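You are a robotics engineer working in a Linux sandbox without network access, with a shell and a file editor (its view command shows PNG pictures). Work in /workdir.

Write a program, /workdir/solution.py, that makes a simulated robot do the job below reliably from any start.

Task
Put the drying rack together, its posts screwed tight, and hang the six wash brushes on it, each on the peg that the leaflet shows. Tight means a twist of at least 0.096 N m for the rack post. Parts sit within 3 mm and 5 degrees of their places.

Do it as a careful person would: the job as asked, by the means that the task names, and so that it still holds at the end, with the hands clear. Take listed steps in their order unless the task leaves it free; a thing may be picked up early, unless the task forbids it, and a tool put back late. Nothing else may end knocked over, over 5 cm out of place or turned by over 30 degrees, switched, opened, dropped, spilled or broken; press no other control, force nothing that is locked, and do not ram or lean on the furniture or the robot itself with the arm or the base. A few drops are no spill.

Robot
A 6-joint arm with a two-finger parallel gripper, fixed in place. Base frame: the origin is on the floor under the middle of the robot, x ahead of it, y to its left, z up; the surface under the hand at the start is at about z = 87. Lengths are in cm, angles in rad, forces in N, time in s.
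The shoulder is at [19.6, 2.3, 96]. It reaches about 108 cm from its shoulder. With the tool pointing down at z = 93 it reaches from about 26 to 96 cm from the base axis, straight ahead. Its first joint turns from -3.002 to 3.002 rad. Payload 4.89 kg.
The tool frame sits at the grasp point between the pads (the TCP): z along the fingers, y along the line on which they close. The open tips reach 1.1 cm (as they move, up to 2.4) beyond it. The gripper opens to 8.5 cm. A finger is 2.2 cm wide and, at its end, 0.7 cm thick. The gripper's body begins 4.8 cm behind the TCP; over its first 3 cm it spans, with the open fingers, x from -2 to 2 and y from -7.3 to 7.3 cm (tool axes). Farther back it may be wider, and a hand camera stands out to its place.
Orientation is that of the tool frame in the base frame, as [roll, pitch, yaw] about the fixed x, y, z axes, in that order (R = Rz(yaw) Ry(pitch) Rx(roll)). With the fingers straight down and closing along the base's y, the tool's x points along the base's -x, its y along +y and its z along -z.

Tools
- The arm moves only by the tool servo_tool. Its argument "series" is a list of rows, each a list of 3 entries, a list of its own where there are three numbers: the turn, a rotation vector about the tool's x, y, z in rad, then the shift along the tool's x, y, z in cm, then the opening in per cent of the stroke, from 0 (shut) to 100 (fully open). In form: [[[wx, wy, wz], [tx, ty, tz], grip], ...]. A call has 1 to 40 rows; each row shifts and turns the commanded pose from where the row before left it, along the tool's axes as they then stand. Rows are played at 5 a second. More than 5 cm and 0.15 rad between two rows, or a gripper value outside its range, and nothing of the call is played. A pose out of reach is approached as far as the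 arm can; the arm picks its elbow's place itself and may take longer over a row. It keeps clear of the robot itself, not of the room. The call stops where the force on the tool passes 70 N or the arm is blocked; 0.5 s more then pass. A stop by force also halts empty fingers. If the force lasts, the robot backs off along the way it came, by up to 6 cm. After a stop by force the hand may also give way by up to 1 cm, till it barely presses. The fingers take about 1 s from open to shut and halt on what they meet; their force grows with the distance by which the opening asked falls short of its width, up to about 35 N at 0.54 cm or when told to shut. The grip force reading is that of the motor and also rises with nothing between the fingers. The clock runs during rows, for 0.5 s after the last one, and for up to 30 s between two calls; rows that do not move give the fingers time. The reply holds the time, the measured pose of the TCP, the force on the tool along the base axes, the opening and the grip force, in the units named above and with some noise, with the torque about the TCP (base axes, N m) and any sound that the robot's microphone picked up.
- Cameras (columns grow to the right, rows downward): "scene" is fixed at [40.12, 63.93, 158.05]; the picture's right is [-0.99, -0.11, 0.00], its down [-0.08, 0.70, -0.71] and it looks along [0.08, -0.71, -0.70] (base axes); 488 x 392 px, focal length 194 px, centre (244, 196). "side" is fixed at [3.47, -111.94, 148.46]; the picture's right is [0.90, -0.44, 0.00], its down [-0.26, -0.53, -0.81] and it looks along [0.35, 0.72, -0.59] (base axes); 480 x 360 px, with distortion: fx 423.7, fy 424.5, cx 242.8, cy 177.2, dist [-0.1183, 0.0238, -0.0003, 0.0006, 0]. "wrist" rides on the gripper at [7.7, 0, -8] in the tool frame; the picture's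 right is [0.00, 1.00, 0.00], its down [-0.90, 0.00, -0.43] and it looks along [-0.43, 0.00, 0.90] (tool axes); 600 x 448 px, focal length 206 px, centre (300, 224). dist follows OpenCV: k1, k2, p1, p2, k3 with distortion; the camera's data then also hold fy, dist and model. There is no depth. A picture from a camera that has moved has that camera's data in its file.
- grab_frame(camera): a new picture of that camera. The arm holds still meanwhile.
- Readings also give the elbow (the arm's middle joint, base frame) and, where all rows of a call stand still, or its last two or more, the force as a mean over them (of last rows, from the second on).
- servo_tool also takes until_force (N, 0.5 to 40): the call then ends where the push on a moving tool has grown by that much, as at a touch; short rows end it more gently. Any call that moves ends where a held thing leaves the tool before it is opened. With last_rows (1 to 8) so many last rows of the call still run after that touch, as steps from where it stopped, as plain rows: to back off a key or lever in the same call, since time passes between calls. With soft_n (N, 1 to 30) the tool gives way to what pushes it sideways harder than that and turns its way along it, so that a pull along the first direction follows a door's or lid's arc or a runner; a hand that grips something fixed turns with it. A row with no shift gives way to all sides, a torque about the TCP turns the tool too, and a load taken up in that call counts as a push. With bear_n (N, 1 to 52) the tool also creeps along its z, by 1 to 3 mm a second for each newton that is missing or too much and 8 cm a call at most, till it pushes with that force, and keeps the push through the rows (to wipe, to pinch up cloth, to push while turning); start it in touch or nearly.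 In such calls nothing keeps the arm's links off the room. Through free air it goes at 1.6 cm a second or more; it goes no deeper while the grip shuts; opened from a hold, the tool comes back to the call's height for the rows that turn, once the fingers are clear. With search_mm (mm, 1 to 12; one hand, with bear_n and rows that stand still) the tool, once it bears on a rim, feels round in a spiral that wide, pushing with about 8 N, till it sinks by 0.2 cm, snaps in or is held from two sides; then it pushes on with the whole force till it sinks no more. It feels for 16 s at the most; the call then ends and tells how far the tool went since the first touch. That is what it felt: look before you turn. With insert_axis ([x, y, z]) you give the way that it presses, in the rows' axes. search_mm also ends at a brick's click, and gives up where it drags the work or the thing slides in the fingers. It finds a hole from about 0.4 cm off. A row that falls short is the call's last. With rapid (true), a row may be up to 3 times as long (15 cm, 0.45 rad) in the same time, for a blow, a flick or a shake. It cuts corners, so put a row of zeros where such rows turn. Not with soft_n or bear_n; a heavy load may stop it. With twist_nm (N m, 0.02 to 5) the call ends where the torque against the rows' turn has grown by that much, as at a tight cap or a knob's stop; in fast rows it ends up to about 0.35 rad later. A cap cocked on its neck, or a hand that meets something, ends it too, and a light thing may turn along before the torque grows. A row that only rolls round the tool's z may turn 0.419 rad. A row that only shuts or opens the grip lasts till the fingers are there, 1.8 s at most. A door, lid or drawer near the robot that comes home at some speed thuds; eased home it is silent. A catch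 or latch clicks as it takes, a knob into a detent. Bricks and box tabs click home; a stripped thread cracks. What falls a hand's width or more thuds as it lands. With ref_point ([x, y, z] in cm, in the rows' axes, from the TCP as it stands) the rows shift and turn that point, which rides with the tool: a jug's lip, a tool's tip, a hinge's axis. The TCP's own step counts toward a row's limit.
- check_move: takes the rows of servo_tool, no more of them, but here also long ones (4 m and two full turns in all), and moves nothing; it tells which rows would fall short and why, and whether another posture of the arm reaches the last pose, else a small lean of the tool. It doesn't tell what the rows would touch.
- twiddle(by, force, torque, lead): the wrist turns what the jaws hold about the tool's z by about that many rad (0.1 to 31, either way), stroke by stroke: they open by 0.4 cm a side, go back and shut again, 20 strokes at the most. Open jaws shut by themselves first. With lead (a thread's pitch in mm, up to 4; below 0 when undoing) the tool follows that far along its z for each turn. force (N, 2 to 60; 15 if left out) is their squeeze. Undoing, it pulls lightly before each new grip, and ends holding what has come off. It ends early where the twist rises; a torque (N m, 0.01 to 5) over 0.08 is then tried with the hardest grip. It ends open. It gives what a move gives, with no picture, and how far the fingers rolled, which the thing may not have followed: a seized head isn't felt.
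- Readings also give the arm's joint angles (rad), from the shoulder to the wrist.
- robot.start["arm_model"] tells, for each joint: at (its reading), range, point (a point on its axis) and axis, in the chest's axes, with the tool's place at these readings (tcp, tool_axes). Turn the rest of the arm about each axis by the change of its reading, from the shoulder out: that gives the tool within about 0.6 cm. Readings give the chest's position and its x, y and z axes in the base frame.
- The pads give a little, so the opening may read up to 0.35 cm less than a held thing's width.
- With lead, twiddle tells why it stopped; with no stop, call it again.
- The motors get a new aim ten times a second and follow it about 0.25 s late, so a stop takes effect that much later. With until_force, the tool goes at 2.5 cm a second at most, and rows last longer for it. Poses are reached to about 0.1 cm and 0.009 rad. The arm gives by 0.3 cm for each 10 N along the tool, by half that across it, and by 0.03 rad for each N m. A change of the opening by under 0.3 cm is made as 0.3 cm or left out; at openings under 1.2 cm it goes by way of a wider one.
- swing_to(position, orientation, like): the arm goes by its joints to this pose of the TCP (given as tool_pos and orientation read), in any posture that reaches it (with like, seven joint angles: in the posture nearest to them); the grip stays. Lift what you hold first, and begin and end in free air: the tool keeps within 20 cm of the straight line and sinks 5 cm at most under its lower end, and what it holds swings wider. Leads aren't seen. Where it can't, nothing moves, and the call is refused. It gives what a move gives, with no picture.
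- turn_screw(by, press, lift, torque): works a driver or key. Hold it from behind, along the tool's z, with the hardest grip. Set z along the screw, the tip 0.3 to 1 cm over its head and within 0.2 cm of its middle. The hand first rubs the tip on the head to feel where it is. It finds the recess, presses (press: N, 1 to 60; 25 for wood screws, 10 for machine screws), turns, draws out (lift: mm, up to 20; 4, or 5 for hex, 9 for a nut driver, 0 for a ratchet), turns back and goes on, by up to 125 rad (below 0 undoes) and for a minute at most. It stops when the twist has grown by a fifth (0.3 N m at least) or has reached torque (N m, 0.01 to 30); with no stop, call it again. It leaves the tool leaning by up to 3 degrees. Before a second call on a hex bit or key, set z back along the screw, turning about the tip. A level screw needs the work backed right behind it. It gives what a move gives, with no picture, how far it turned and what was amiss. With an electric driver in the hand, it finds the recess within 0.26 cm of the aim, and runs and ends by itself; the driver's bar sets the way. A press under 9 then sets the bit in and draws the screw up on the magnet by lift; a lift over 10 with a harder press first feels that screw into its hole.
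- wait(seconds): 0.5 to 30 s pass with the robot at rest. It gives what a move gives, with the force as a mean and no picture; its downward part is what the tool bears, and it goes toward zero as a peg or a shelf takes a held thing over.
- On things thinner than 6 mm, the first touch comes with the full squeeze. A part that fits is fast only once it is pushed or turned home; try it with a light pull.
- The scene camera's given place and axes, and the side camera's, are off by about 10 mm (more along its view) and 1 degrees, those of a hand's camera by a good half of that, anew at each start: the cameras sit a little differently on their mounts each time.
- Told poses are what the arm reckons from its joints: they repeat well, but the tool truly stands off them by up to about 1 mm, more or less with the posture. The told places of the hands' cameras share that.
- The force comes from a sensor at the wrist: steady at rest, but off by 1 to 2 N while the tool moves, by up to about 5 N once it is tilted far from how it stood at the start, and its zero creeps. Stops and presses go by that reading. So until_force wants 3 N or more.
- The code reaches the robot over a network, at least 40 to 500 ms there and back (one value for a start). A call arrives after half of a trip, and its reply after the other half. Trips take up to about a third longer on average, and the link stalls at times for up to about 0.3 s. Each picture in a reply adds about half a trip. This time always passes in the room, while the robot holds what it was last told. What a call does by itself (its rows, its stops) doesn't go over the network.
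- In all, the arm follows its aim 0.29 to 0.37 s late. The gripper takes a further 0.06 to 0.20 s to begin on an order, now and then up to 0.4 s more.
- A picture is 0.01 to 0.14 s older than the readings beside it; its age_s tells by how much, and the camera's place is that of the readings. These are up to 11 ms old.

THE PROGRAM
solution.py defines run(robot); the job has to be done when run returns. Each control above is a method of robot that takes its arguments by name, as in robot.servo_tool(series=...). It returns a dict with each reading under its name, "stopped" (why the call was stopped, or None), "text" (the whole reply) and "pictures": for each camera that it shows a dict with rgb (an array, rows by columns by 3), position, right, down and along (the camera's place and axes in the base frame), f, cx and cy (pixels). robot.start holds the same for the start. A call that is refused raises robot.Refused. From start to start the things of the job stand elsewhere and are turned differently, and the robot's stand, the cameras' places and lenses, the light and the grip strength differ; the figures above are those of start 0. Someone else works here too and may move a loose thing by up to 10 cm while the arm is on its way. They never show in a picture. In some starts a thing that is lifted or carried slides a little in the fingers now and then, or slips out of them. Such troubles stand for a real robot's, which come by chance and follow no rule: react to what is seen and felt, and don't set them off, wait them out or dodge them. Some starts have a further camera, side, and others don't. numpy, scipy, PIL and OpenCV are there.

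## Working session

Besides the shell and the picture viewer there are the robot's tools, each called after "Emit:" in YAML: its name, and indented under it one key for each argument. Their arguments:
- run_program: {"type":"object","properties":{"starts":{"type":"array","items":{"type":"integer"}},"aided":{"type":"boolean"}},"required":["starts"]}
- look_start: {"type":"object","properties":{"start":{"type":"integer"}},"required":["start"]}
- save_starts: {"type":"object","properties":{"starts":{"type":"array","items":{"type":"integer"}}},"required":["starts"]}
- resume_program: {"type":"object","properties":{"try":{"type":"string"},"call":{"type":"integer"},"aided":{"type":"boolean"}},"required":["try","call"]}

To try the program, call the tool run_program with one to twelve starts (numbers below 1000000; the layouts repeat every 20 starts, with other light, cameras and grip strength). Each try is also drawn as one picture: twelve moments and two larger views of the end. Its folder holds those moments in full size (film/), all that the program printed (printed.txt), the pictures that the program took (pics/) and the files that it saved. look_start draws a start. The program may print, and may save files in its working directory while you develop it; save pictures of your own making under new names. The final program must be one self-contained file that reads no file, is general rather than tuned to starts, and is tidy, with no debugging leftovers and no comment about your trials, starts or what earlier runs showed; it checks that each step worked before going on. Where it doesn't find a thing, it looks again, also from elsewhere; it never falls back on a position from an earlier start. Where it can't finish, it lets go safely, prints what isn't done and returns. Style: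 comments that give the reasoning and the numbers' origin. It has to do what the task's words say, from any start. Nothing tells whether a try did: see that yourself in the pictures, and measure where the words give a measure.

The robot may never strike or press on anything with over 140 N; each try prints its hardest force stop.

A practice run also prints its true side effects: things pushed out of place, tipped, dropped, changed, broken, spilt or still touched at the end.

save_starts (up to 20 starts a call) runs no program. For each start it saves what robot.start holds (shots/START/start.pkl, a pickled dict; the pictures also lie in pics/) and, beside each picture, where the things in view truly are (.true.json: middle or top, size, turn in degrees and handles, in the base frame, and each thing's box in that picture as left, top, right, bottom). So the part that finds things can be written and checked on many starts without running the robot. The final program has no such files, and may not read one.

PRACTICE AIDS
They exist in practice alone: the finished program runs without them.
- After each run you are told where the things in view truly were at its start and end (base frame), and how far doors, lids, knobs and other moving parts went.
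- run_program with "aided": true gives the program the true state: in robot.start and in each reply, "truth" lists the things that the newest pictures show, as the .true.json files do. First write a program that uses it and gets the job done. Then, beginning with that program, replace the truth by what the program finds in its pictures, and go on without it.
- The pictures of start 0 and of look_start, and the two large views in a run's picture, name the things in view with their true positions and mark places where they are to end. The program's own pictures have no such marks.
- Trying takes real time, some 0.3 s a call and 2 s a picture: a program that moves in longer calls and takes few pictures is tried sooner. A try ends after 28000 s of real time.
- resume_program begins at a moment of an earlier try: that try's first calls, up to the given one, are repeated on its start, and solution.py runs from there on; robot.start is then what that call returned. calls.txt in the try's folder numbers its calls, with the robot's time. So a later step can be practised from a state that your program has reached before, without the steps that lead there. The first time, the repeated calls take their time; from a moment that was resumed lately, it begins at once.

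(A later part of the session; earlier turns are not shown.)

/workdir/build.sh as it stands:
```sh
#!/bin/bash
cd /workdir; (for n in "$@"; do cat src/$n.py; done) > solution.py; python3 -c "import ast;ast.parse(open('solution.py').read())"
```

```bash
cd /workdir && cat tools/log.py | sed -n 19,80p; cat src/c_vision.py | sed -n '1,/^class Fit/p'
```

```text
                st.append((T,lost,seat))
            g['state']=st
    return job
def view_of(job,n):
    g=job.G[n]
    v=View(dict(rgb=cv2.imdecode(g['jpg'],1),f=g['f'],cx=g['centre'][0]+.5,cy=g['centre'][1]+.5),g['hand'],g['width'],job.lens); v.n=n; v.truth=g['truth']
    return v
def restore(job,n):
    g=job.G[n]
    job.lens.mount=g['mount']; job.lens.doubt_px=g['doubt_px']; job.desk=g['desk']; job.fixtures=list(g['fixtures'])
    for t,(T,lost,seat) in zip(job.things,g['state']): t.T,t.lost,t.seat=T,lost,seat
    job.held=job.things[g['held']] if g['held'] is not None else None; job.hold=g['hold']
    if g['grip']:
        job.grip=Grip((0,0,0),1,1); vars(job.grip).update(g['grip'])
    job.arm.T=g['hand'].copy(); job.arm.aim=g['hand'].copy(); job.arm.width=g['width']
    return view_of(job,n)
def show(job,v,things,**k):
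    return draw(L,v.behind([]),[],**k) if not things else _show(job,v,things,**k)
def _show(job,view,things,k=3,pad=20,label=None,gamma=1,crop=True):
    im=cv2.resize(np.clip(255*(view.rgb[:,:,::-1]/255)**gamma,0,255).astype(np.uint8),None,fx=k,fy=k,interpolation=cv2.INTER_CUBIC); allp=[]
    for th in things:
        th,T=th if isinstance(th,tuple) else (th,th.T)
        v=view.behind(job.blocks(th,*[o for o in job.things if o.lost]))
        t=Trace(th.part.edges,T,v,3)
        if not t.count: continue
        o,s=t.nearest(0.7); allp.append(t.uv)
        for p,oo,ss in zip(t.uv,o,s):
            cv2.circle(im,tuple(np.rint(((p+0.5)*k-0.5)*8).astype(int)),7,(0,255,0) if abs(oo)<0.6 and ss>0.3 else (255,0,255),-1,cv2.LINE_AA,3)
    if crop and allp:
        p=np.vstack(allp); a=np.maximum(p.min(0)-pad,0).astype(int)*k; b=(p.max(0)+pad).astype(int)*k
        im=im[a[1]:b[1],a[0]:b[0]].copy()
    cv2.putText(im,label or 'v%d'%view.n,(5,18),0,.55,(0,255,255),2)
    return im


# ---------------------------------------------------------------------------------------------
# Seeing: the parts' edges are fitted to pictures of the wrist camera.
# ---------------------------------------------------------------------------------------------
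def tone(rgb):
    """Brightness, redness and blueness as logarithms, so that light and cast only add to them."""
    logs = np.log(np.maximum(rgb, 0) + 8.0)
    return np.stack([logs.mean(-1), logs[..., 0] - logs[..., 1], logs[..., 2] - logs[..., 1]], -1)


def sharpened(rgb):
    """The picture with the lens's blur taken out, so that its edges score alike in any camera.

    Smoothed by s pixels, an edge that is blurred by b slopes as 1 / hypot(b, s). So two
    smoothings of the strongest edges tell b, and a Wiener filter undoes it.
    """
    fine, coarse = (gaussian_gradient_magnitude(rgb.mean(2), s) for s in (0.8, 2.0))
    ridge = (coarse == maximum_filter(coarse, (1, 5))) | (coarse == maximum_filter(coarse, (5, 1)))
    strong = ridge & (coarse >= np.percentile(coarse[ridge], 90))
    ratio = max(np.median(fine[strong] / (coarse[strong] + 1e-6)) ** 2, 1.1)
    blur_squared = np.clip((2.0 ** 2 - ratio * 0.8 ** 2) / (ratio - 1), 0, 1.2)
    waves = (2 * np.pi * np.fft.fftfreq(15)) ** 2
    passed = np.exp(-0.5 * blur_squared * (waves[:, None] + waves))
    kernel = np.fft.fftshift(np.fft.ifft2(1.015 * passed / (passed ** 2 + 0.015)).real)
    return np.clip(cv2.filter2D(rgb, -1, kernel, borderType=cv2.BORDER_REPLICATE), 0, 255)


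class View:
    """One picture of the wrist camera, with where the hand was and how wide it stood."""

    def __init__(self, picture, hand, width, lens):
        rgb = np.asarray(picture["rgb"])
        self.f = float(picture["f"])
        self.centre = np.array([picture["cx"], picture["cy"]], float) - 0.5  # pixel middles
        if picture.get("dist") is not None:
            fy = picture.get("fy", self.f)
            given = np.array([[self.f, 0, self.centre[0]], [0, fy, self.centre[1]], [0, 0, 1]])
            square = np.array([[self.f, 0, self.centre[0]], [0, self.f, self.centre[1]], [0, 0, 1]])
            rgb = cv2.undistort(rgb, given, np.asarray(picture["dist"], float), None, square)
        self.rgb = sharpened(rgb.astype(np.float32))
        self.hand, self.width = hand, width
        self.lens, self.screens, self._masks = lens, [], {}
        tones = tone(self.rgb[::4, ::4]).reshape(-1, 3)
        # Light wood is about 1.2 times as red, and 0.7 times as blue, as it is green.
        wooden = (tones[:, 0] > np.log(70)) & (np.abs(tones[:, 1:] - (0.25, -0.38)) < (0.17, 0.2)).all(1)
        self.wood = np.median(tones[wooden] if wooden.mean() > 0.02 else tones, axis=0)

    @property
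    def camera(self):
        return self.hand @ self.lens.mount

    def pixels(self, points):
        q = apply(inv(self.camera), points)
        return self.f * q[..., :2] / np.maximum(q[..., 2:], 0.3) + self.centre

    def sample(self, uv, image=None):
        uv = np.clip(uv, -1e4, 1e4).astype(np.float32)
        return cv2.remap(self.rgb if image is None else image, uv[..., 0], uv[..., 1],
                         cv2.INTER_LINEAR, borderMode=cv2.BORDER_CONSTANT)

    def free(self):
        """Where the picture shows the room and not the gripper or its own border."""
        key = (self.lens.mount.tobytes(), self.lens.doubt_px)
        if key not in self._masks:
            mask = np.zeros(self.rgb.shape[:2], np.uint8)
            for corners in gripper_blocks(self.width):
                uv = np.clip(self.pixels(apply(self.hand, corners)), -4000, 4000)
                cv2.fillConvexPoly(mask, cv2.convexHull(np.round(uv).astype(np.int32)), 1)
            grow = 2 * self.lens.doubt_px + 1
            mask = cv2.dilate(mask, np.ones((grow, grow), np.uint8))
            mask[:3] = mask[-3:] = mask[:, :3] = mask[:, -3:] = 1
            self._masks.clear()
            self._masks[key] = 1 - mask
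        return self._masks[key]

    def behind(self, blocks):
        """The same view, in which these boxes hide what lies behind them."""
        view = copy.copy(self)
        view.screens = blocks
        return view

    def shows(self, points):
        shown = (apply(inv(self.camera), points)[..., 2] > 1.0) & (self.colours(points, self.free()) > 0)
        if self.screens:
            into = inv(np.array([middle for middle, _ in self.screens]))
            # A point right beside a box's outline would be drawn onto that outline.
            half = np.array([half for _, half in self.screens])[:, None] + 0.12
            eye = (into @ self.camera[:, 3])[:, None, :3]
            ray = (points - self.camera[:3, 3]) @ into[:, :3, :3].transpose(0, 2, 1) + 1e-9
            cuts = np.array([(-half - eye) / ray, (half - eye) / ray])
            enter, leave = cuts.min(0).max(-1), cuts.max(0).min(-1)
            shown &= ~((enter < leave) & (enter < 1) & (leave > 0)).any(0)
        return shown

    def colours(self, points, image=None):
        uv = self.pixels(points)
        return self.sample(uv, image) if uv.ndim == 3 else self.sample(uv[None], image)[0]


class Lens:
    """The wrist camera's place on the hand: as told at first, then as calibrated."""

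    def __init__(self, mount):
        self.told = self.mount = mount
        self.doubt_px = 22  # 1 cm at the fingers' distance, until the camera is calibrated


def told_camera(picture):
    axes = np.array([picture["right"], picture["down"], picture["along"]], float).T
    return pose(picture["position"], Rotation.from_matrix(axes).as_matrix())


def box(xs, ys, zs):
    return np.array(list(itertools.product(xs, ys, zs)), float)


def tip_reach(width):
    """How far the finger tips stand beyond the TCP: they swing on 5.7 cm links."""
    return -3.25 + np.sqrt(5.65 ** 2 - min(max(width / 2 - 0.6, -0.6), 3.7) ** 2)


def gripper_blocks(width):
    """Convex blocks, in the tool's axes, that cover what the camera sees of the gripper."""
    half, tip = width / 2, tip_reach(width)
    blocks = [np.vstack([box((-1.9, 1.9), (-1.7, 1.7), (-5.2,)), box((-2.0, 2.6), (-3.2, 3.2), (-6.3,)),
                         box((-2.0, 3.7), (-3.7, 3.7), (-9.0,))])]
    for side in (1, -1):
        flip = np.array([1, side, 1])
        pad = box((-1.1, 1.1), (half, half + 0.75), (tip - 3.8, tip))
        back = np.vstack([box((-0.8, 0.8), (half + 0.5, half + 1.25), (tip - 0.8,)),
                          box((-1.3, 1.3), (half + 0.3, half + 2.2), (tip - 3.8,))])
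        knuckle = box((-1.5, 1.5), (half + 0.1, half + 3.0), (tip - 5.2, tip - 3.7))
        links = np.vstack([box((-1.9, 1.9), (half + 0.1, half + 3.0), (tip - 4.9,)),
                           box((-1.9, 1.9), (0.6, 7.0), (-8.5,))])
        blocks += [block * flip for block in (pad, back, knuckle, links)]
    return blocks


class Edges:
    """Points along a part's edges, in its own axes.

    Each has its place, the edge's direction, and the outward normals of the two faces that meet
    there. The second normal is as long as its face is wide. A point with a radius lies on the
    axis of a round piece and stands for that piece's outline, whichever way it is seen.
    """

    def __init__(self, *tables):
        self.table = np.vstack(tables)
        self.place, self.way, self.top, self.side = (self.table[:, i:i + 3] for i in (0, 3, 6, 9))
        self.radius = self.table[:, 12]

    def where(self, keep):
        return Edges(self.table[keep])


def outline(corners, z, up=1, side=0.0, closed=True, pitch=0.2):
    """Edge points of a counter-clockwise outline on a face at height z that looks up or down."""
    corners = np.asarray(corners, float)
    if closed:
        corners = np.vstack([corners, corners[:1]])
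    run = np.r_[0, np.cumsum(norm(np.diff(corners, axis=0), axis=1))]
    count = max(int(round(run[-1] / pitch)), 1)
    at = (np.arange(count) + 0.5) * run[-1] / count
    piece = np.searchsorted(run, at) - 1
    way = unit(corners[piece + 1] - corners[piece])
    table = np.zeros((count, 13))
    table[:, :2] = corners[piece] + way * (at - run[piece])[:, None]
    table[:, 2], table[:, 3:5], table[:, 8] = z, way, up
    table[:, 9], table[:, 10] = way[:, 1] * side, -way[:, 0] * side
    return table


def prism(corners, low, high, **options):
    return np.vstack([outline(corners, high, 1, high - low, **options),
                      outline(corners, low, -1, high - low, **options)])


def rod(start, end, radius, end_radius=None, pitch=0.2):
    start, end = np.asarray(start, float), np.asarray(end, float)
    count = max(int(round(norm(end - start) / pitch)), 1)
    at = (np.arange(count) + 0.5) / count
    table = np.zeros((count, 13))
    table[:, :3] = start + at[:, None] * (end - start)
    table[:, 3:6] = unit(end - start)
    table[:, 12] = radius + at * ((radius if end_radius is None else end_radius) - radius)
    other = table.copy()
    other[:, 12] *= -1
    return np.vstack([table, other])


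def moved(T, table):
    out = table.copy()
    out[:, :3] = apply(T, table[:, :3])
    for i in (3, 6, 9):
        out[:, i:i + 3] = table[:, i:i + 3] @ T[:3, :3].T
    return out


def arc(x, y, radius, start=0.0, end=2 * np.pi, count=24):
    angles = np.linspace(start, end, count + 1)
    return np.c_[x + radius * np.cos(angles), y + radius * np.sin(angles)]


def circle(x, y, radius):
    return arc(x, y, radius)[:-1]


def oblong(length, width, radius=0.0, x=0.0, y=0.0):
    return np.vstack([arc(x + i * (length / 2 - radius), y + j * (width / 2 - radius), radius,
                          k * np.pi / 2, (k + 1) * np.pi / 2, 6 if radius else 0)
                      for k, (i, j) in enumerate(((1, 1), (-1, 1), (-1, -1), (1, -1)))])


PROFILE_STEP = 0.5  # pixels between samples across an edge


class Trace:
    """A part's visible edges as one view would show them, and the contrast found across them."""

    def __init__(self, edges, T, view, reach):
        eye = apply(inv(T), view.camera[:3, 3])
        sight = eye - edges.place
        distance = norm(sight, axis=1)
        across = np.cross(edges.way, unit(sight))
        slant = norm(across, axis=1)
        ratio = np.clip(edges.radius / np.maximum(distance * slant, 1e-6), -1, 1)
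        toward = np.cross(unit(across), edges.way)
        points = edges.place + edges.radius[:, None] * (
            unit(across) * np.sqrt(1 - ratio ** 2)[:, None] + toward * ratio[:, None])
        top_seen = (sight * edges.top).sum(1) > 0.1 * distance
        side_px = view.f * (sight * edges.side).sum(1) / distance ** 2
        # Two edges under 2 px apart blur into one, which lies on neither of them.
        crease = np.where(top_seen, (side_px < 0.4) | (side_px > 2.0), side_px > 2.0)
        seen = np.where(edges.radius != 0, slant > 0.25, crease & (slant > 0.1))
        self.seen = seen & view.shows(apply(T, points))
        self.count = int(self.seen.sum())
        if not self.count:
            return
        points, way = points[self.seen], edges.way[self.seen]
        self.uv = view.pixels(apply(T, points))
        along = unit(view.pixels(apply(T, points + 0.01 * way)) - self.uv)
        self.normal = np.c_[along[:, 1], -along[:, 0]]

        # Pixels across the edge for each step of the part.
        to_camera = inv(view.camera) @ T
        q = apply(to_camera, points)
        slope = view.f / q[:, 2:] * np.c_[self.normal, -(self.normal * q[:, :2]).sum(1) / q[:, 2]]
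        slope = slope @ to_camera[:3, :3]
        self.by_part = np.c_[slope, np.cross(points, slope)]

        self.half = int(np.ceil(reach / PROFILE_STEP)) + 2
        offsets = np.arange(-self.half, self.half + 1) * PROFILE_STEP
        line = self.uv[:, None] + offsets[None, :, None] * self.normal[:, None]
        colour = sum(view.sample(line + k * along[:, None]) for k in (-1, 0, 1)) / 3
        change = gaussian_filter1d(colour, 1.2, axis=1, order=1, mode="nearest") / PROFILE_STEP
        # Shadows change brightness alone, so a change of hue counts for more.
        grey = change.mean(2, keepdims=True)
        self.slope = norm(grey + 2.0 * (change - grey), axis=2) / np.sqrt(3)
        light = gaussian_filter1d(colour.mean(2), 5.0, axis=1, mode="nearest")
        contrast = self.slope / (light + 25.0)
        usable = view.sample(line, view.free()) > 0
        self.strength = usable * contrast ** 2 / (contrast ** 2 + 0.03 ** 2)
        self.peak = np.zeros_like(usable)
        self.peak[:, 1:-1] = ((self.slope[:, 1:-1] >= self.slope[:, :-2])
                              & (self.slope[:, 1:-1] > self.slope[:, 2:]))

    def nearest(self, spread):
        """For each point the offset in pixels of the likeliest edge, and that edge's strength."""
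        offsets = np.arange(-self.half, self.half + 1) * PROFILE_STEP
        merit = self.peak * self.strength * np.sqrt(self.slope) * np.exp(-0.5 * (offsets / spread) ** 2)
        best = np.clip(merit.argmax(1), 1, len(offsets) - 2)
        rows = np.arange(self.count)
        before, at, after = (self.slope[rows, best + k] for k in (-1, 0, 1))
        fine = np.clip(0.5 * (before - after) / np.minimum(before - 2 * at + after, -1e-6), -1, 1)
        return offsets[best] + fine * PROFILE_STEP, self.strength[rows, best] * self.peak[rows, best]

    def merit(self, steps, blur):
        """How much edge the points would lie on after each of these steps of the part."""
        ridge = maximum_filter1d(self.peak * self.strength, 1 + 2 * int(blur / PROFILE_STEP / 2), axis=1)
        ridge = gaussian_filter1d(ridge, max(blur / PROFILE_STEP / 2, 1.0), axis=1)
        index = np.rint(steps @ self.by_part.T / PROFILE_STEP).astype(int) + self.half
        return ridge[np.arange(self.count), np.clip(index, 0, 2 * self.half)].sum(1)


def traces(pairs, T, reach):
    found = (Trace(edges, T, view, reach) for edges, view in pairs)
    return [trace for trace in found if trace.count]


def weights(offset, strength, spread):
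    return strength / (1 + (offset / (0.5 * spread)) ** 2) ** 2


class Fit:
```

```bash
cd /workdir && md5sum solution.py my/final_056.py && wc -l solution.py src/*.py && diff -r src my/src_056 && echo same; ls; cat tools/tidy.sh; cat dev.sh
```

```text
402ede23faecf859c233f78a33c708ed  solution.py
402ede23faecf859c233f78a33c708ed  my/final_056.py
  2073 solution.py
    95 src/a_geom.py
   180 src/b_arm.py
    84 src/c_search.py
   392 src/c_vision.py
   179 src/d_parts.py
   128 src/e_room.py
    35 src/exp_head.py
   397 src/f_bench.py
   618 src/g_job.py
    65 src/x_dev.py
    16 src/x_exp.py
    18 src/y1.py
    33 src/y10.py
    18 src/y11.py
     7 src/y12.py
     7 src/y13.py
    33 src/y14.py
    39 src/y15.py
    15 src/y16.py
    52 src/y17.py
    26 src/y2.py
    25 src/y3.py
    27 src/y4.py
    22 src/y5.py
    29 src/y6.py
    19 src/y7.py
    11 src/y8.py
     5 src/y9.py
     1 src/z_arg.py
    14 src/z_res.py
  4663 total
same
build.sh
dev.sh
my
pics
runs
shots
solution.py
src
start0
tools
#!/bin/bash
cd /workdir && ./build.sh a_geom b_arm c_vision c_search d_parts e_room f_bench g_job && awk 'length>120{print FILENAME": "FNR}' solution.py; python3 - <<'P'
import ast,re,collections
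s=open('/workdir/solution.py').read()
t=ast.parse(s)
words=collections.Counter(re.findall(r'[A-Za-z_]\w*',s))
names=set()
for n in ast.walk(t):
    if isinstance(n,(ast.FunctionDef,ast.ClassDef)): names.add(n.name)
    if isinstance(n,ast.Name) and isinstance(n.ctx,ast.Store): names.add(n.id)
    if isinstance(n,ast.Attribute) and isinstance(n.ctx,ast.Store): names.add(n.attr)
    if isinstance(n,ast.alias): names.add(n.asname or n.name)
print('once:',[n for n in names if words[n]<2],'odd:',[l for l in s.splitlines() if re.search(r'truth|open\(|pickle|TODO|debug|start \d|layout',l)],len(s.splitlines()))
P
md5sum solution.py
#!/bin/bash
cd /workdir; ./build.sh a_geom b_arm c_vision c_search d_parts e_room f_bench g_job x_dev "$@"
```

```bash
cd /workdir && sed -n 1,420p src/g_job.py
```

```text
# ---------------------------------------------------------------------------------------------
# Handling: taking a thing, bringing it to its seat, and letting go.
# ---------------------------------------------------------------------------------------------
class Handler(Bench):
    """A berth is a list of poses that a thing is to go through, the last being its seat."""

    def drawn_back(self, T, distance):
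        """The pose drawn back along the fingers. Where the arm is too short for that, the hand leans."""
        back = T @ shift(z=-distance)
        for away in (0.0, 0.1, 0.2):
            leaning = pose(back[:3, 3]) @ self.outward(back[:3, 3], away) @ pose(turn=back[:3, :3])
            q = self.arm.chain.joints(leaning)
            if q is not None and q[2] > 0.4:
                break
        return leaning

    def free_grips(self, thing, T, grips):
        """The grips that the hand can take on a thing at T; tight ones come last."""
        grips = [grip for grip in grips if (T @ grip.T)[2, 2] < -0.6]  # from above, within 53 degrees
        rooms = {width: self.room(thing, width=width, loaded=False) for width in {grip.opening for grip in grips}}
        gaps = [min(rooms[grip.opening].gap(T @ grip.T, self.drawn_back(T @ grip.T, grip.clear)), 0.4)
                for grip in grips]
        return [grips[k] for k in np.argsort(np.negative(gaps), kind="stable") if gaps[k] > 0.12]

    def rough_grips(self, thing):
        """Grips from above, all along a flat thing, however it lies."""
        part, frame, grips = thing.part, level(0, 0, self.table, heading(thing.T)), []
        places = part.edges.place
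        for along, deep in itertools.product(part.middle[0] + 1.9 * np.array([0, 1, -1, 2, -2, 3, -3]), (True, False)):
            piece = apply(inv(frame) @ thing.T, places[np.abs(places[:, 0] - along) < 1.1])  # what the pads cover
            if np.abs(along - part.middle[0]) < np.ptp(places[:, 0]) / 2 - 0.8:
                (x, y, z), (_, width, height) = (piece.min(0) + piece.max(0)) / 2, np.ptp(piece, axis=0)
                tips = (x, y, max(z - 0.25 - deep * min(height / 2, 1.0), 0.13))
                grips += [Grip(tips, width, round(width + 1.2, 1), lean, flip, frame=inv(thing.T) @ frame, rough=True)
                          for lean in (*LEANS, 0.7, -0.7) for flip in FLIPS]
        return grips

    def berth_for(self, thing, grip, hold, berths, reserve=0.0):
        """The first of the berths at which the hand has room to bring the thing and to draw back."""
        room = self.room(thing, width=grip.opening, loaded=False)
        room.reserve = reserve
        for k, berth in enumerate(berths):
            hands = [T @ hold for T in berth]
            if room.gap(*hands, self.drawn_back(hands[-1], grip.clear)) > reserve:
                return k
        return None

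    def serving(self, thing, grips, berths):
        """The grips that serve at a berth; first those that leave play for a slide in the fingers."""
        return (grip for reserve in (0.1, 0.02) for grip in grips
                if self.berth_for(thing, grip, grip.T, berths, reserve) is not None)

    def approach(self, T, grips):
        """Bring the open hand before a thing at T, for the first of these grips that a way leads to."""
        for grip in grips:
            if abs(self.arm.width - grip.opening) > 0.25:
                self.arm.fingers(grip.opening)
            way = self.way_to(self.drawn_back(T @ grip.T, grip.clear))
            if way:
                self.arm.go(*way)
                return grip
        return None

    def take(self, thing, berths, grips=None):
        """Grip a thing, if possible in a way that serves at a berth, after a last close look."""
        name, free = thing.part.name, self.free_grips(thing, thing.T, grips or thing.part.grips)
        rough = self.free_grips(thing, thing.T, self.rough_grips(thing)) if thing in self.flat else []
        choice = [grip for kind in (self.serving(thing, free, berths), free, rough)
                  for grip in sorted(kind, key=thing.tried.count)]
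        choice.sort(key=lambda grip: sum(norm(grip.place - place) < 1.1 for place in thing.missed))
        grip = self.approach(thing.T, choice)
        if grip is None:
            thing.lost = True
            self.drag_clear(thing)
            raise Trouble("the fingers can't get at the %s as it lay" % name)
        found = self.measure(thing, thing.T, [self.snap()], IN_PLANE)
        if not found.good:
            thing.lost = True
            raise Trouble("the %s is not where it was" % name)
        self.settle(thing, found.T)
        at = thing.T @ grip.T
        thing.tried.append(grip)
        thing.missed.append(grip.place)
        if self.room(thing, width=grip.opening).gap(at) < 0.05:
            raise Trouble("the %s lies too close to something for this grip" % name)
        thing.lost, thing.tight = True, False  # until it is in the hand: a failed grip may shift it
        self.arm.go(self.drawn_back(at, grip.clear - 1.0), stride=1.0)
        if self.arm.feel(at, 6.0, stride=0.5) and apart(self.arm.T, at) > 0.3:
            raise Trouble("the fingers met something %.1f cm before the %s" % (apart(self.arm.T, at), name))
        self.shut_hand(thing, grip)

    def drag_clear(self, thing):
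        """Draw a lying thing sideways, away from what it lies against, with the finger tips resting
        on it. A post rolls under them and goes half as far, so they start as far back as they can."""
        part, along = thing.part, thing.T[:3, np.argmax(thing.part.size)]
        if thing is self.base or abs(along[2]) > 0.5:
            return
        top = apply(thing.T, part.edges.place)[:, 2].max() + tip_reach(self.arm.fingers(1.4))
        room, side = self.room(thing), unit(np.cross(along, Z))
        away = max((side, -side), key=lambda way: room.distances(
            frame_points(part.blocks(pose(1.5 * way) @ thing.T)))[1:].min())
        for back, flip in itertools.product((0.7, 0.0), FLIPS):
            at = pose(np.r_[thing.middle[:2], top] - back * away) @ hand_turn(bearing(away) + flip)
            drag = pose((1.8 + 2 * back) * away)
            way = room.gap(at, drag @ at) > -0.05 and self.way_to(raised(at, 1.5))
            if way:
                self.arm.go(*way)
                self.arm.feel(raised(at, self.table + tip_reach(1.4) - top), 4.0)
                pressed = raised(self.arm.T, -0.15)
                self.arm.play(self.arm.route([pressed, drag @ pressed], stride=0.15), settle=3)
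                return self.lift(3.0)

    def shut_hand(self, thing, grip):
        width = self.arm.fingers(grip.shut)
        if grip.rough and width > 0.3:
            grip.width = width
        if abs(width - grip.width) > 0.35:
            self.arm.fingers(grip.opening)
            raise Trouble("the fingers shut to %.1f cm on the %s" % (width, thing.part.name))
        self.held, self.grip, self.hold = thing, grip, inv(thing.T) @ self.arm.T
        thing.lost, thing.seat, thing.missed = False, None, []

    def lift(self, height):
        self.arm.go(raised(self.arm.aim, height), stride=0.7)

    def lift_off(self, height):
        """Lift the held thing off its place. It can slide in the fingers and stay behind, on its pin
        or among its neighbours, so before it is carried it is looked at, and lifted by what it lacks."""
        def lowest():
            return apply(self.held.T, self.held.part.edges.place)[:, 2].min()

        wanted = lowest() + height
        self.lift(height)
        for _ in range(0 if self.grip.rough else 3):
            self.regard_held(self.snap())
            if lowest() > wanted - 0.5:
                break
            self.lift(wanted - lowest())

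    def hold_lost(self):
        """Whether the held thing is gone. The pads' give makes a held thing read up to 0.35 cm narrower."""
        return self.arm.emptied or self.arm.width < self.grip.width - 0.35

    def open_hand(self):
        self.held.T, self.held.lost, self.held = self.arm.T @ inv(self.hold), True, None
        self.arm.fingers(self.grip.opening)

    def let_go(self):
        self.open_hand()
        self.arm.go(self.drawn_back(self.arm.aim, self.grip.clear), stride=1.0)

    def regard_held(self, view):
        """See how the thing sits in the fingers: it can slide along the pads and turn between them.
        So near the camera a long slide is beyond one fit's reach, and is tried step by step downward."""
        if self.hold_lost():
            raise Trouble("it slipped out of the fingers")
        T = view.hand @ inv(self.hold)
        guesses = [(T, (0.15, 0.06, 0.05, 0.006, 0.015, 0.01))]
        guesses += [(raised(T, -drop), (0.25, 0.08, 0.3, 0.01, 0.025, 0.02)) for drop in np.arange(0.2, 3, 0.5)]
        guesses += [(T, (far, 0.1, far, 0.015, 0.2 * far, 0.02)) for far in (0.5, 1.2, 2.5)]
        found = self.follow(self.held, [view], guesses, self.hold @ shift(z=1.5))
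        if found.score < 0.4:
            name = self.held.part.name
            self.set_down()
            raise Trouble("the %s can't be made out in the fingers" % name)
        self.held.T, self.hold = found.T, inv(found.T) @ view.hand

    def regard_host(self, host, views):
        """See where the base or the rail is now. True if it is seen."""
        base, rail = self.base, self.rail
        if host is base:
            found = self.follow(base, views, [(base.T, (far, 0, 0, 0.08 * far)) for far in (0.08, 0.3, 1.0)])
            if found.good:
                self.settle(base, found.T)
            return found.good
        # The whole rack tells where its rail is, even if the fingers hide that. The rail itself
        # tells how far the brushes have tipped it over the front of the posts' shoulders.
        rack, edge = self.measure(base, base.T, views, (0.2, 0.2, 0.1, 0.004, 0.004, 0.01), RAIL_SEAT), shift(y=-0.9)
        found = self.measure(rail, rack.T @ rail.seat, views, (0.03, 0.03, 0.02, 0.02, 0.001, 0.002), edge)
        if rack.good or found.good:
            tipped = np.clip(step_between(rack.T @ RAIL_SEAT, found.T)[3], 0, 0.08)
            rail.T, rail.seat = found.T, RAIL_SEAT @ edge @ spin(X, tipped) @ inv(edge)
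        return rack.good or found.good

    def bring(self, thing, host, seats, stand_offs, lift, low_over=None):
        """Bring a thing to the last stand-off before one of its seats on the host, and return that
        seat. At each stand-off one view shows both the thing and the host, so that the errors of
        the camera and of the arm cancel."""
        def berths():
            return [[host.T @ shift(*offset) @ seat for offset in [*stand_offs, (0, 0, 0)]] for seat in seats]

        if not self.held:
            self.take(thing, berths())
            self.lift_off(lift)
        k = None if self.grip.rough else self.berth_for(thing, self.grip, self.hold, berths())
        if k is None:
            self.set_down(lambda T: any(self.serving(thing, self.free_grips(thing, T, thing.part.grips), berths())))
            raise Trouble("the %s has to be taken another way" % thing.part.name)
        if low_over is not None and (self.arm.T @ inv(self.hold))[2, 3] < self.table + 6:
            # Carry it low over the table, and raise it only in front of the rack.
            via = self.base.T @ low_over @ self.hold
            if self.room().gap(via) > 0.5 and self.way_to(via):
                self.travel(via)
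        last = len(stand_offs) - 1
        for stage in [*range(last + 1), last, last]:
            self.travel(berths()[k][stage] @ self.hold)
            view = self.snap()
            self.regard_held(view)
            if not self.regard_host(host, [view]):
                self.base.lost = True
                raise Trouble("the %s is not where it was" % host.part.name)
            error = step_between(berths()[k][stage], thing.T)
            if stage == last and norm(error[:3]) < 0.25 and norm(error[3:]) < 0.03:
                break
        self.arm.go(berths()[k][last] @ self.hold, stride=0.5)
        # The arm's least turn, 0.009 rad, moves a post's foot by 0.13 cm: make up for it by a shift.
        for _ in range(2):
            error = np.array(stand_offs[last]) - self.offset(host, seats[k])
            if norm(error) > 0.07:
                self.arm.go(pose(host.T[:3, :3] @ error) @ self.arm.aim)
        return seats[k]

    def offset(self, host, seat):
        """Where the held thing is, from its seat, in the host's axes."""
        return (inv(host.T) @ self.arm.T @ inv(self.hold))[:3, 3] - seat[:3, 3]

    def lower(self, seat, enough):
        """Lower the held thing onto its seat on the base, by feel. If it stops higher than `enough`
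        it bears on a rim: then rub it round in small circles till it drops in, or take it up again."""
        start, high = self.arm.aim, self.offset(self.base, seat)[2]
        bottom = raised(start, -high - 0.5)
        for radius in (0.0, 0.2, 0.35, 0.5):  # friction takes 0.1 cm off each
            if radius:
                pressed = raised(start, self.arm.T[2, 3] - start[2, 3] - 0.17)  # the arm gives this much at 5 N
                self.arm.play([shift(x, y) @ pressed for x, y in circle(0, 0, radius)[::2]] + [pressed])
            self.arm.feel(bottom, 9.0, stride=0.2)
            high = self.offset(self.base, seat)[2]
            if high < enough:
                return
        self.arm.go(start, stride=0.5)
        raise Trouble("the %s stopped %.1f cm over its seat" % (self.held.part.name, high))

    def set_down(self, serves=lambda T: True):
        """Lay the held thing on a free patch of table, if possible in a pose that serves."""
        part, rough, room = self.held.part, self.grip.rough, self.room(width=self.grip.opening)
        poses = [level(x, y, 0, yaw + np.pi / 2) @ pose(-apply(rest, part.middle) * (1, 1, 0)) @ rest
                 for rest in (part.rests[0], np.eye(4)) for y in (-13, -17, -10, -20)
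                 for x in (0, -5, 5, -10, 10) for yaw in ROUND]
        # Other people's things lie to the right of the patch where the parts were laid out.
        poses = [self.desk @ T for T in poses if apply(T, part.edges.place)[:, 0].max() < 13.5]
        rolled = spin(X, np.arctan2(*self.held.T[2, 1:3]) if rough else 0.0)  # the fingers stay upright
        hands = [(T, room.grounded(T @ rolled @ self.hold, self.table + 0.1)) for T in poses]
        roomy = [(T, hand) for T, hand in hands if hand[2, 2] < -0.6
                 and room.gap(hand, raised(hand, 3), hand @ shift(z=-5)) > (3.0 if rough else 1.2)]
        for _, hand in itertools.chain((pair for pair in roomy if serves(pair[0])), roomy):
            way = self.way_to(raised(hand, 3))
            if way:
                self.arm.go(*way)
                self.arm.feel(raised(hand, -1.5), 4.0)
                return self.ease_over() if rough and self.arm.width < part.size[2] + 0.3 else self.let_go()
        raise Trouble("there is no room to lay the %s down" % part.name)

    def ease_over(self):
        """Let go of a thing that stands on edge, and tip it onto its flat side with one finger.
        That finger rises as it pushes, or the thing would only slide along."""
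        thing = self.held
        self.open_hand()
        start = self.room().grounded(self.arm.aim, self.table + thing.part.size[2] + 0.15)
        push = (self.grip.opening / 2 + thing.part.size[2] + 0.3) * (0.4 * Z - unit(thing.T[:3, 2] * (1, 1, 0)))
        self.arm.go(start, pose(push) @ start, pose(push + 4 * Z) @ start, stride=0.4)

    def recover(self):
        """After trouble: note if the held thing is gone, and bring empty fingers clear."""
        self.arm.aim = self.arm.T.copy()
        if self.held and self.hold_lost():
            self.open_hand()
        room, back = self.room(), self.drawn_back(self.arm.aim, 5.0)
        if not self.held and room.gap(self.arm.aim) < 1.0 and room.gaps(back)[0] is not None:
            self.arm.play(self.arm.route([back], stride=1.0))

    def empty_hand(self):
        """Put down what the hand still holds: on a free patch, or else on whatever lies below it."""
        try:
            if self.held:
                self.set_down()
        except Trouble:
            self.recover()
            if self.held:
                self.arm.feel(raised(self.arm.aim, self.table - self.arm.aim[2, 3]), 4.0, stride=0.5)
                self.let_go()


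# ---------------------------------------------------------------------------------------------
# The job.
# ---------------------------------------------------------------------------------------------
TWIST = 0.15  # N m: the task's 0.096 and half as much again, for the noise of the wrist's sensor
CARRY = 2.6  # cm: the base just passes over the loose parts, and can't tip or fall far


class Job(Handler):
    def know(self, thing):
        """Make sure of the base's place, and of this thing's."""
        for one in (self.base, thing):
            if one.lost:
                self.find(one)

    def seated(self, thing, seat):
        """Whether a thing, where it was last seen, is within the task's 3 mm of a seat on the base."""
        if thing.seat is None and thing is not self.held and not thing.lost:
            if thing.part.astray(thing.T, self.base.T @ seat) < 0.3:
                thing.seat = seat
        return thing.seat is not None

    def confirm(self, thing, seat, views, doubt=IN_PLANE):
        """Check in these views that a thing that was just let go is on its seat on the base."""
        self.settle(thing, self.base.T @ seat)  # there it would hide some of the base
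        self.regard_host(self.base, views)
        found = self.measure(thing, self.base.T @ seat, views, doubt)
        thing.T, thing.lost = found.T, not found.good
        if not self.seated(thing, seat):
            thing.lost = True
            raise Trouble("the %s is not seen in its place" % thing.part.name)

    # The base.

    def shortfall(self, T):
        """By how much the farther stud of a base at T is out of reach for a hand that points down
        and brings the post."""
        chain = self.arm.chain
        far = max(norm(apply(T, (*stud, 0))[:2] - chain.foot[:2]) for stud in STUDS)
        return far - chain.radius(self.table + STUD_TOP + 1.0 + POST.grips[0].T[2, 3])

    def workable(self, T):
        """Whether, with the base at T, the hand would get at the dishes and the rail, and then,
        with the rack built, at the brushes."""
        def grips(thing):
            return self.free_grips(thing, thing.T, thing.part.grips)

        places = [thing.T for thing in self.things]
        self.settle(self.base, T)
        fine = all(thing.seat is not None or thing.lost or len(grips(thing)) > 3 for thing in (*self.dishes, self.rail))
        for thing, seat in zip((*self.dishes, *self.posts, self.rail), (*DISH_SEATS, *POST_SEATS, RAIL_SEAT)):
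            thing.T = T @ seat
        fine = fine and all(brush.lost or any(self.serving(brush, grips(brush), [[self.rail.T @ seat]]))
                            for brush, seat in zip(self.brushes, BRUSH_SEATS))
        for thing, place in zip(self.things, places):
            thing.T = place
        return fine

    def best_stand(self, sliding):
        """The nearest place for the base where it faces the front, leaves room for the fingers
        round the other things, and has its studs in reach. If it is to slide, the way must be free."""
        now, room = inv(self.desk) @ self.base.T, self.room(self.base, loaded=False)

        def gap(T):
            return room.distances(frame_points(BASE.blocks(self.desk @ T)[:1]))[3:].min()

        def cost(T):
            return (apart(T, now) + 10 * abs(np.sin(heading(T) - heading(now)))
                    + 20 * max(self.shortfall(self.desk @ T) + 0.6, 0) + 6 * max(2.2 - gap(T), 0))

        # The leaflet may stand askew by a quarter: the more to a side, the more to the front.
        stands = [level(x, y, 0, yaw) for x in np.arange(-10, 11.0) for y in np.arange(-14, 0.1, 0.5)
                  for yaw in np.arange(-6, 7) * 0.1 if y <= -0.25 * abs(x) - 12.2 * abs(yaw) - 0.4]
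        least = min(0.7, gap(now)) - 0.1
        for T in sorted(stands, key=cost):
            between = [now @ nudge(step_between(now, T) * s) for s in np.linspace(0, 1, 8)[1:-1]] if sliding else []
            if gap(T) > 0.7 and all(gap(step) > least for step in between) and self.workable(self.desk @ T):
                return self.desk @ T
        return self.desk

    def turn_base(self):
        """The brushes can't be hung from the leaflet's side, so the recesses must face the front."""
        base = self.base
        self.know(base)
        if not self.held and base.T[2, 3] < self.table + 0.35 and base.T[:3, 1] @ self.desk[:3, 1] > 0.94:
            return
        goal = self.best_stand(False)
        if not self.held:
            self.take(base, [[raised(goal, CARRY), goal]])
        # It is turned in front of its place, clear of the leaflet, the way round that the wrist
        # allows. It can tip in the fingers, so it is looked at, and levelled, stage by stage.
        start, (x, y, _) = self.on_table(self.arm.T @ inv(self.hold)), apply(self.desk, (0, -7.5, 0))
        yaws = [heading(T @ inv(self.hold)) for T in self.arm.way(start @ self.hold, goal @ self.hold, swing=1.1)]
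        for T in [start, *(level(x, y, self.table, yaw) for yaw in [heading(start), *yaws]), goal]:
            for _ in range(2):
                self.arm.go(raised(T, CARRY) @ self.hold, stride=1.0, swing=0.08)
                self.regard_held(self.snap())
                if lean(base.T) < 0.04:
                    break
        self.arm.go(raised(goal, CARRY) @ self.hold, stride=1.0)
        self.arm.feel(raised(goal, -0.6) @ self.hold, 12.0)  # the base weighs 10 N
        self.leave_base()

    def draw_base(self):
        """Slide the base, with its dishes, nearer if a stud is out of reach."""
        base = self.base
        for _ in range(3):
            if self.held:
                self.leave_base()
            self.know(base)
            if self.shortfall(base.T) < 0.5 or any(post.tight for post in self.posts):
                return
            goal = self.best_stand(True)
            if self.shortfall(goal) > self.shortfall(base.T) - 0.5:
                return
            self.take(base, [[goal]], FILLED_BASE_GRIPS)
            self.arm.feel(goal @ self.hold, 30.0, stride=0.5)
            self.leave_base()

    def leave_base(self):
        base = self.base
        self.let_go()
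        self.settle(base, self.on_table(base.T))
        if not self.regard_host(base, self.look(base.middle, 20, (0, 0.8, -0.8))):
            base.lost = True
            raise Trouble("the base is not where it was put")
```

```bash
cd /workdir && sed -n 420,620p src/g_job.py
```

```text
    # The parts, in the leaflet's order.

    def put_dish(self, k):
        dish, seat = self.dishes[k], DISH_SEATS[k]
        self.know(dish)
        if self.seated(dish, seat):
            return
        seats = sorted((seat, seat @ spin(Z, np.pi)), key=lambda T: -(self.base.T @ T)[:3, 0] @ dish.T[:3, 0])
        # Over its recess the dish hides that recess's ends, so the first look is from in front of it.
        self.lower(self.bring(dish, self.base, seats, [(0, -4.5, 2.0), (0, 0, 1.6)], 2.0), 0.3)
        self.let_go()
        self.confirm(dish, seat, [self.snap()])

    def put_post(self, k):
        post, seat = self.posts[k], POST_SEATS[k]
        self.know(post)
        if post.tight and self.seated(post, seat):
            return
        # Before it is screwed, the post rests 0.45 cm over its seat; on top of the stud, 1.25 cm.
        if self.held or POST.astray(post.T, self.base.T @ raised(seat, 0.3)) > 1.2:
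            seats = [seat @ spin(Z, turn - np.pi / 2) for turn in ROUND]
            # It is carried 5.7 cm over the table: should it slide by 2 cm, it still clears pins and studs.
            self.lower(self.bring(post, self.base, seats, [(0, -1.5, 3.7), (0, 0, 2.2)], 4.5), 0.85)
            if lean(self.arm.T @ DOWN) > 0.04:
                self.let_go()
                raise Trouble("the post stands on its stud, and has to be taken from above")
        else:
            self.take(post, [], POST.grips[:len(ROUND)])
        self.screw(post, self.base.T @ seat)
        views = self.look(apply(post.T, (0, 0, 10)), 24, (0.5, -0.5, 0, 1.0, -1.0), -0.6)
        self.confirm(post, seat, views, (0.4, 0, 0, 0))

    def screw(self, post, stud):
        """Centre the hand over the stud, and turn the post that it holds there until it is tight."""
        post.T, post.lost, self.held = stud, True, None
        self.arm.fingers(2.8)
        self.arm.go(level(*stud[:2, 3], self.arm.aim[2, 3], heading(self.arm.aim)) @ DOWN, stride=0.5)
        for _ in range(2):  # the thread has four turns of 1 mm, and a call rolls three
            self.arm.adopt(self.robot.twiddle(by=31, force=25, torque=TWIST, lead=1.0))
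            post.tight = "torque asked" in self.arm.stopped
            if post.tight:
                break
        self.arm.fingers(3.6)
        self.arm.go(self.drawn_back(self.arm.aim, stud[2, 3] + POST_TOP + 3.8 - self.arm.aim[2, 3]), stride=1.0)
        if not post.tight:
            raise Trouble("the post does not come tight")

    def put_rail(self):
        rail, seat = self.rail, RAIL_SEAT
        self.know(rail)
        if self.seated(rail, seat):
            return
        self.bring(rail, self.base, [seat], [(0, -4.0, 2.8), (0, 0, 2.8)], 2.0, shift(0, -11, 2.5))
        self.lower(seat, 0.3)
        # The holes' play lets the brushes tip the rail by up to 5 degrees, unless it already bears
        # on the pins from behind. So draw it forward by that play, 0.13 cm, before letting go.
        here, forward = self.arm.T, pose(-0.15 * self.base.T[:3, 1])
        self.arm.go(raised(here, 0.25), forward @ raised(here, 0.25), forward @ raised(here, 0.03), stride=0.1)
        self.let_go()
        self.confirm(rail, seat, [self.snap()])

    def hang_brush(self, k):
        brush, rail, seat = self.brushes[k], self.rail, BRUSH_SEATS[k]
        hung = raised(seat, -EYE_PLAY)
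        self.know(brush)
        if brush.seat is not None:
            return
        if not self.held and apart(brush.T, rail.T @ hung) < 1.7:  # somewhere along its peg
            return self.square_brush(brush, hung, self.face_brush(brush, hung), 0.3)
        self.bring(brush, rail, [seat], [(0, -3.6, 0), (0, -2.5, 0)], 2.0, level(PEGS[k] / 2, -7.0, 3.0, np.pi / 2))
        start = self.arm.aim
        self.arm.feel(pose(-self.offset(rail, seat)[1] * rail.T[:3, 1]) @ start, 3.0, stride=0.2)
        if self.offset(rail, seat)[1] < -0.3:
            self.arm.go(start, stride=0.5)
            raise Trouble("the %s met the peg's knob" % brush.part.name)
        self.arm.go(raised(self.arm.aim, 0.07 - EYE_PLAY), stride=0.1)
        self.let_go()
        self.square_brush(brush, hung, self.grip, 0.2)

    def check_brush(self, k):
        """A brush that slips from the fingers can strike those that hang, so each gets a second look."""
        self.brushes[k].seat = None
        self.hang_brush(k)

    def face_brush(self, brush, seat):
        """Bring the open hand before a brush on its peg, and return the grip that it is ready for."""
        place = self.rail.T @ seat
        grip = self.approach(place, self.serving(brush, brush.part.grips, [[place]]))
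        if grip is None:
            raise Trouble("the hand can't get before the %s" % brush.part.name)
        return grip

    def regard_hung(self, brush, seat):
        """By how much a brush on its peg has slid to the front, and turned. As the peg fixes its
        height, a view from just before it tells these to 0.1 cm and 0.025 rad."""
        view = self.snap()
        self.settle(brush, self.rail.T @ seat)
        self.regard_host(self.rail, [view])
        place, doubts = self.rail.T @ seat, [(0.05, 0.06, 0.4, 0.1, 0.04, 0.02), (0.08, 0.08, 1.2, 0.3, 0.1, 0.04)]
        near, far = (self.measure(brush, place, [view], doubt, np.eye(4)) for doubt in doubts)
        found = far if far.score > near.score + 0.05 else near
        brush.T, brush.lost = found.T, not found.good
        if brush.lost:
            raise Trouble("the %s is not seen on its peg" % brush.part.name)
        return apply(inv(place) @ found.T, (-3, 0, 0))[2], step_between(place, found.T)[3]

    def square_brush(self, brush, seat, grip, slack):
        """If the brush before the hand has slid or turned on its peg, take it again, which turns it
        square, and move it most of the way back: the measure has its error, too."""
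        slid, turned = self.regard_hung(brush, seat)
        if lean(self.rail.T) > 0.04:  # about half of the task's 5 degrees
            self.level_rail()
            grip = self.face_brush(brush, seat)
            slid, turned = self.regard_hung(brush, seat)
        if abs(slid) > slack or abs(turned) > 0.07:
            here, there = (self.rail.T @ seat @ shift(z=share * slid) @ grip.T for share in (1.0, 0.2))
            self.arm.go(here, stride=0.7)
            self.shut_hand(brush, grip)
            self.arm.go(raised(here, 0.25), raised(there, 0.25), raised(there, 0.07), stride=0.1)
            self.let_go()
            slid, turned = self.regard_hung(brush, seat)
        if abs(slid) > 0.35 or abs(turned) > 0.09:
            raise Trouble("the %s does not hang square" % brush.part.name)
        brush.seat = RAIL_SEAT @ seat

    def level_rail(self):
        """With each touch of a brush the rail creeps back on the posts, and tips. Its lower edge is
        then hindmost, so a nudge from behind, with the side of the fingers, rights it."""
        tips, back = tip_reach(self.arm.fingers(1.4)), self.base.T[:3, 1]
        for x, side, tilt in itertools.product((0, -3.8, 3.8), (-np.pi / 2, np.pi / 2), (0, 0.3, -0.3)):
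            edge = self.base.T @ RAIL_SEAT @ shift(x, RAIL_HALF + 1.1, -0.4)  # a finger is 2.2 cm wide
            at = edge @ spin(Y, tilt) @ hand_turn(side) @ shift(z=-tips)
            behind = pose(1.5 * back) @ at
            way = self.room(self.rail).gap(at) > 0.5 and self.way_to(behind)
            if way:
                self.arm.go(*way)
                self.arm.feel(pose(-0.25 * back) @ at, 3.0, stride=0.1)
                self.arm.go(behind, stride=1.0)
                self.rail.T, self.rail.seat = self.base.T @ RAIL_SEAT, RAIL_SEAT
                return

    def inspect(self):
        """Look the rack over from two sides, with the hand well clear of it. What is not seen in
        its place is to be done again. The brushes hide the posts, but the rail vouches for those."""
        target = apply(self.base.T, (0, 0, 11))
        front = self.from_front(target)
        views = [view for side in (0.45, -0.45)
                 for view in self.look(target, 27, front + side * np.array([1, 0.5, 1.6, 0]), -0.6)]
        self.regard_host(self.base, views)
        for thing in self.things:
            if thing.seat is not None and not (thing in self.posts and self.rail.seat is not None):
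                fits = [self.measure(thing, thing.T, [view], (0.3, 0.2, 0.03, 0.03)) for view in views]
                there = [found.good and thing.part.astray(found.T, thing.T) < 0.8 for found in fits if found.count > 60]
                if there and not any(there):
                    thing.seat, thing.lost = None, True

    def attempt(self, name, step, *details):
        """Try a step until it works. Each try begins with what is known by then."""
        for count in range(10):
            try:
                if count:
                    self.recover()
                if count % 4 == 3 and self.held not in (None, self.base):
                    self.set_down()  # to take it afresh, in another way
                step(*details)
                return True
            except (Trouble, self.robot.Refused, ValueError) as trouble:  # the last: a fit with nothing to go by
                print("%s: %s" % (name, trouble))
                if isinstance(trouble, Missing):
                    break
        return False

    def assemble(self):
        """Go through the leaflet's steps. Only a brush can be left out without harm to the rest."""
        frame = [("turn the base", self.turn_base), ("left dish", self.put_dish, 0), ("right dish", self.put_dish, 1),
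                 ("draw the base near", self.draw_base), ("right post", self.put_post, 1),
                 ("left post", self.put_post, 0), ("rail", self.put_rail)]
        brushes = [(part.name, self.hang_brush, k) for k, part in enumerate(BRUSHES)]
        for step in frame + brushes + [(name, self.check_brush, k) for name, _, k in brushes[::-1]]:
            if not self.attempt(*step):
                self.attempt("let go", self.empty_hand)
                if step in frame:
                    return

    def work(self):
        parts = [*self.dishes, *self.posts, self.rail, *self.brushes]
        if self.attempt("find the desk", self.find_desk) and self.attempt("survey", self.survey):
            for _ in range(3):
                self.assemble()
                self.attempt("inspect", self.inspect)
                if all(thing.seat is not None for thing in parts):
                    break
        missing = [thing.part.name for thing in parts if thing.seat is None]
        print("Not in place: %s." % ", ".join(missing) if missing else "The rack is built, and the brushes hang on it.")


def run(robot):
    Job(robot).work()
```

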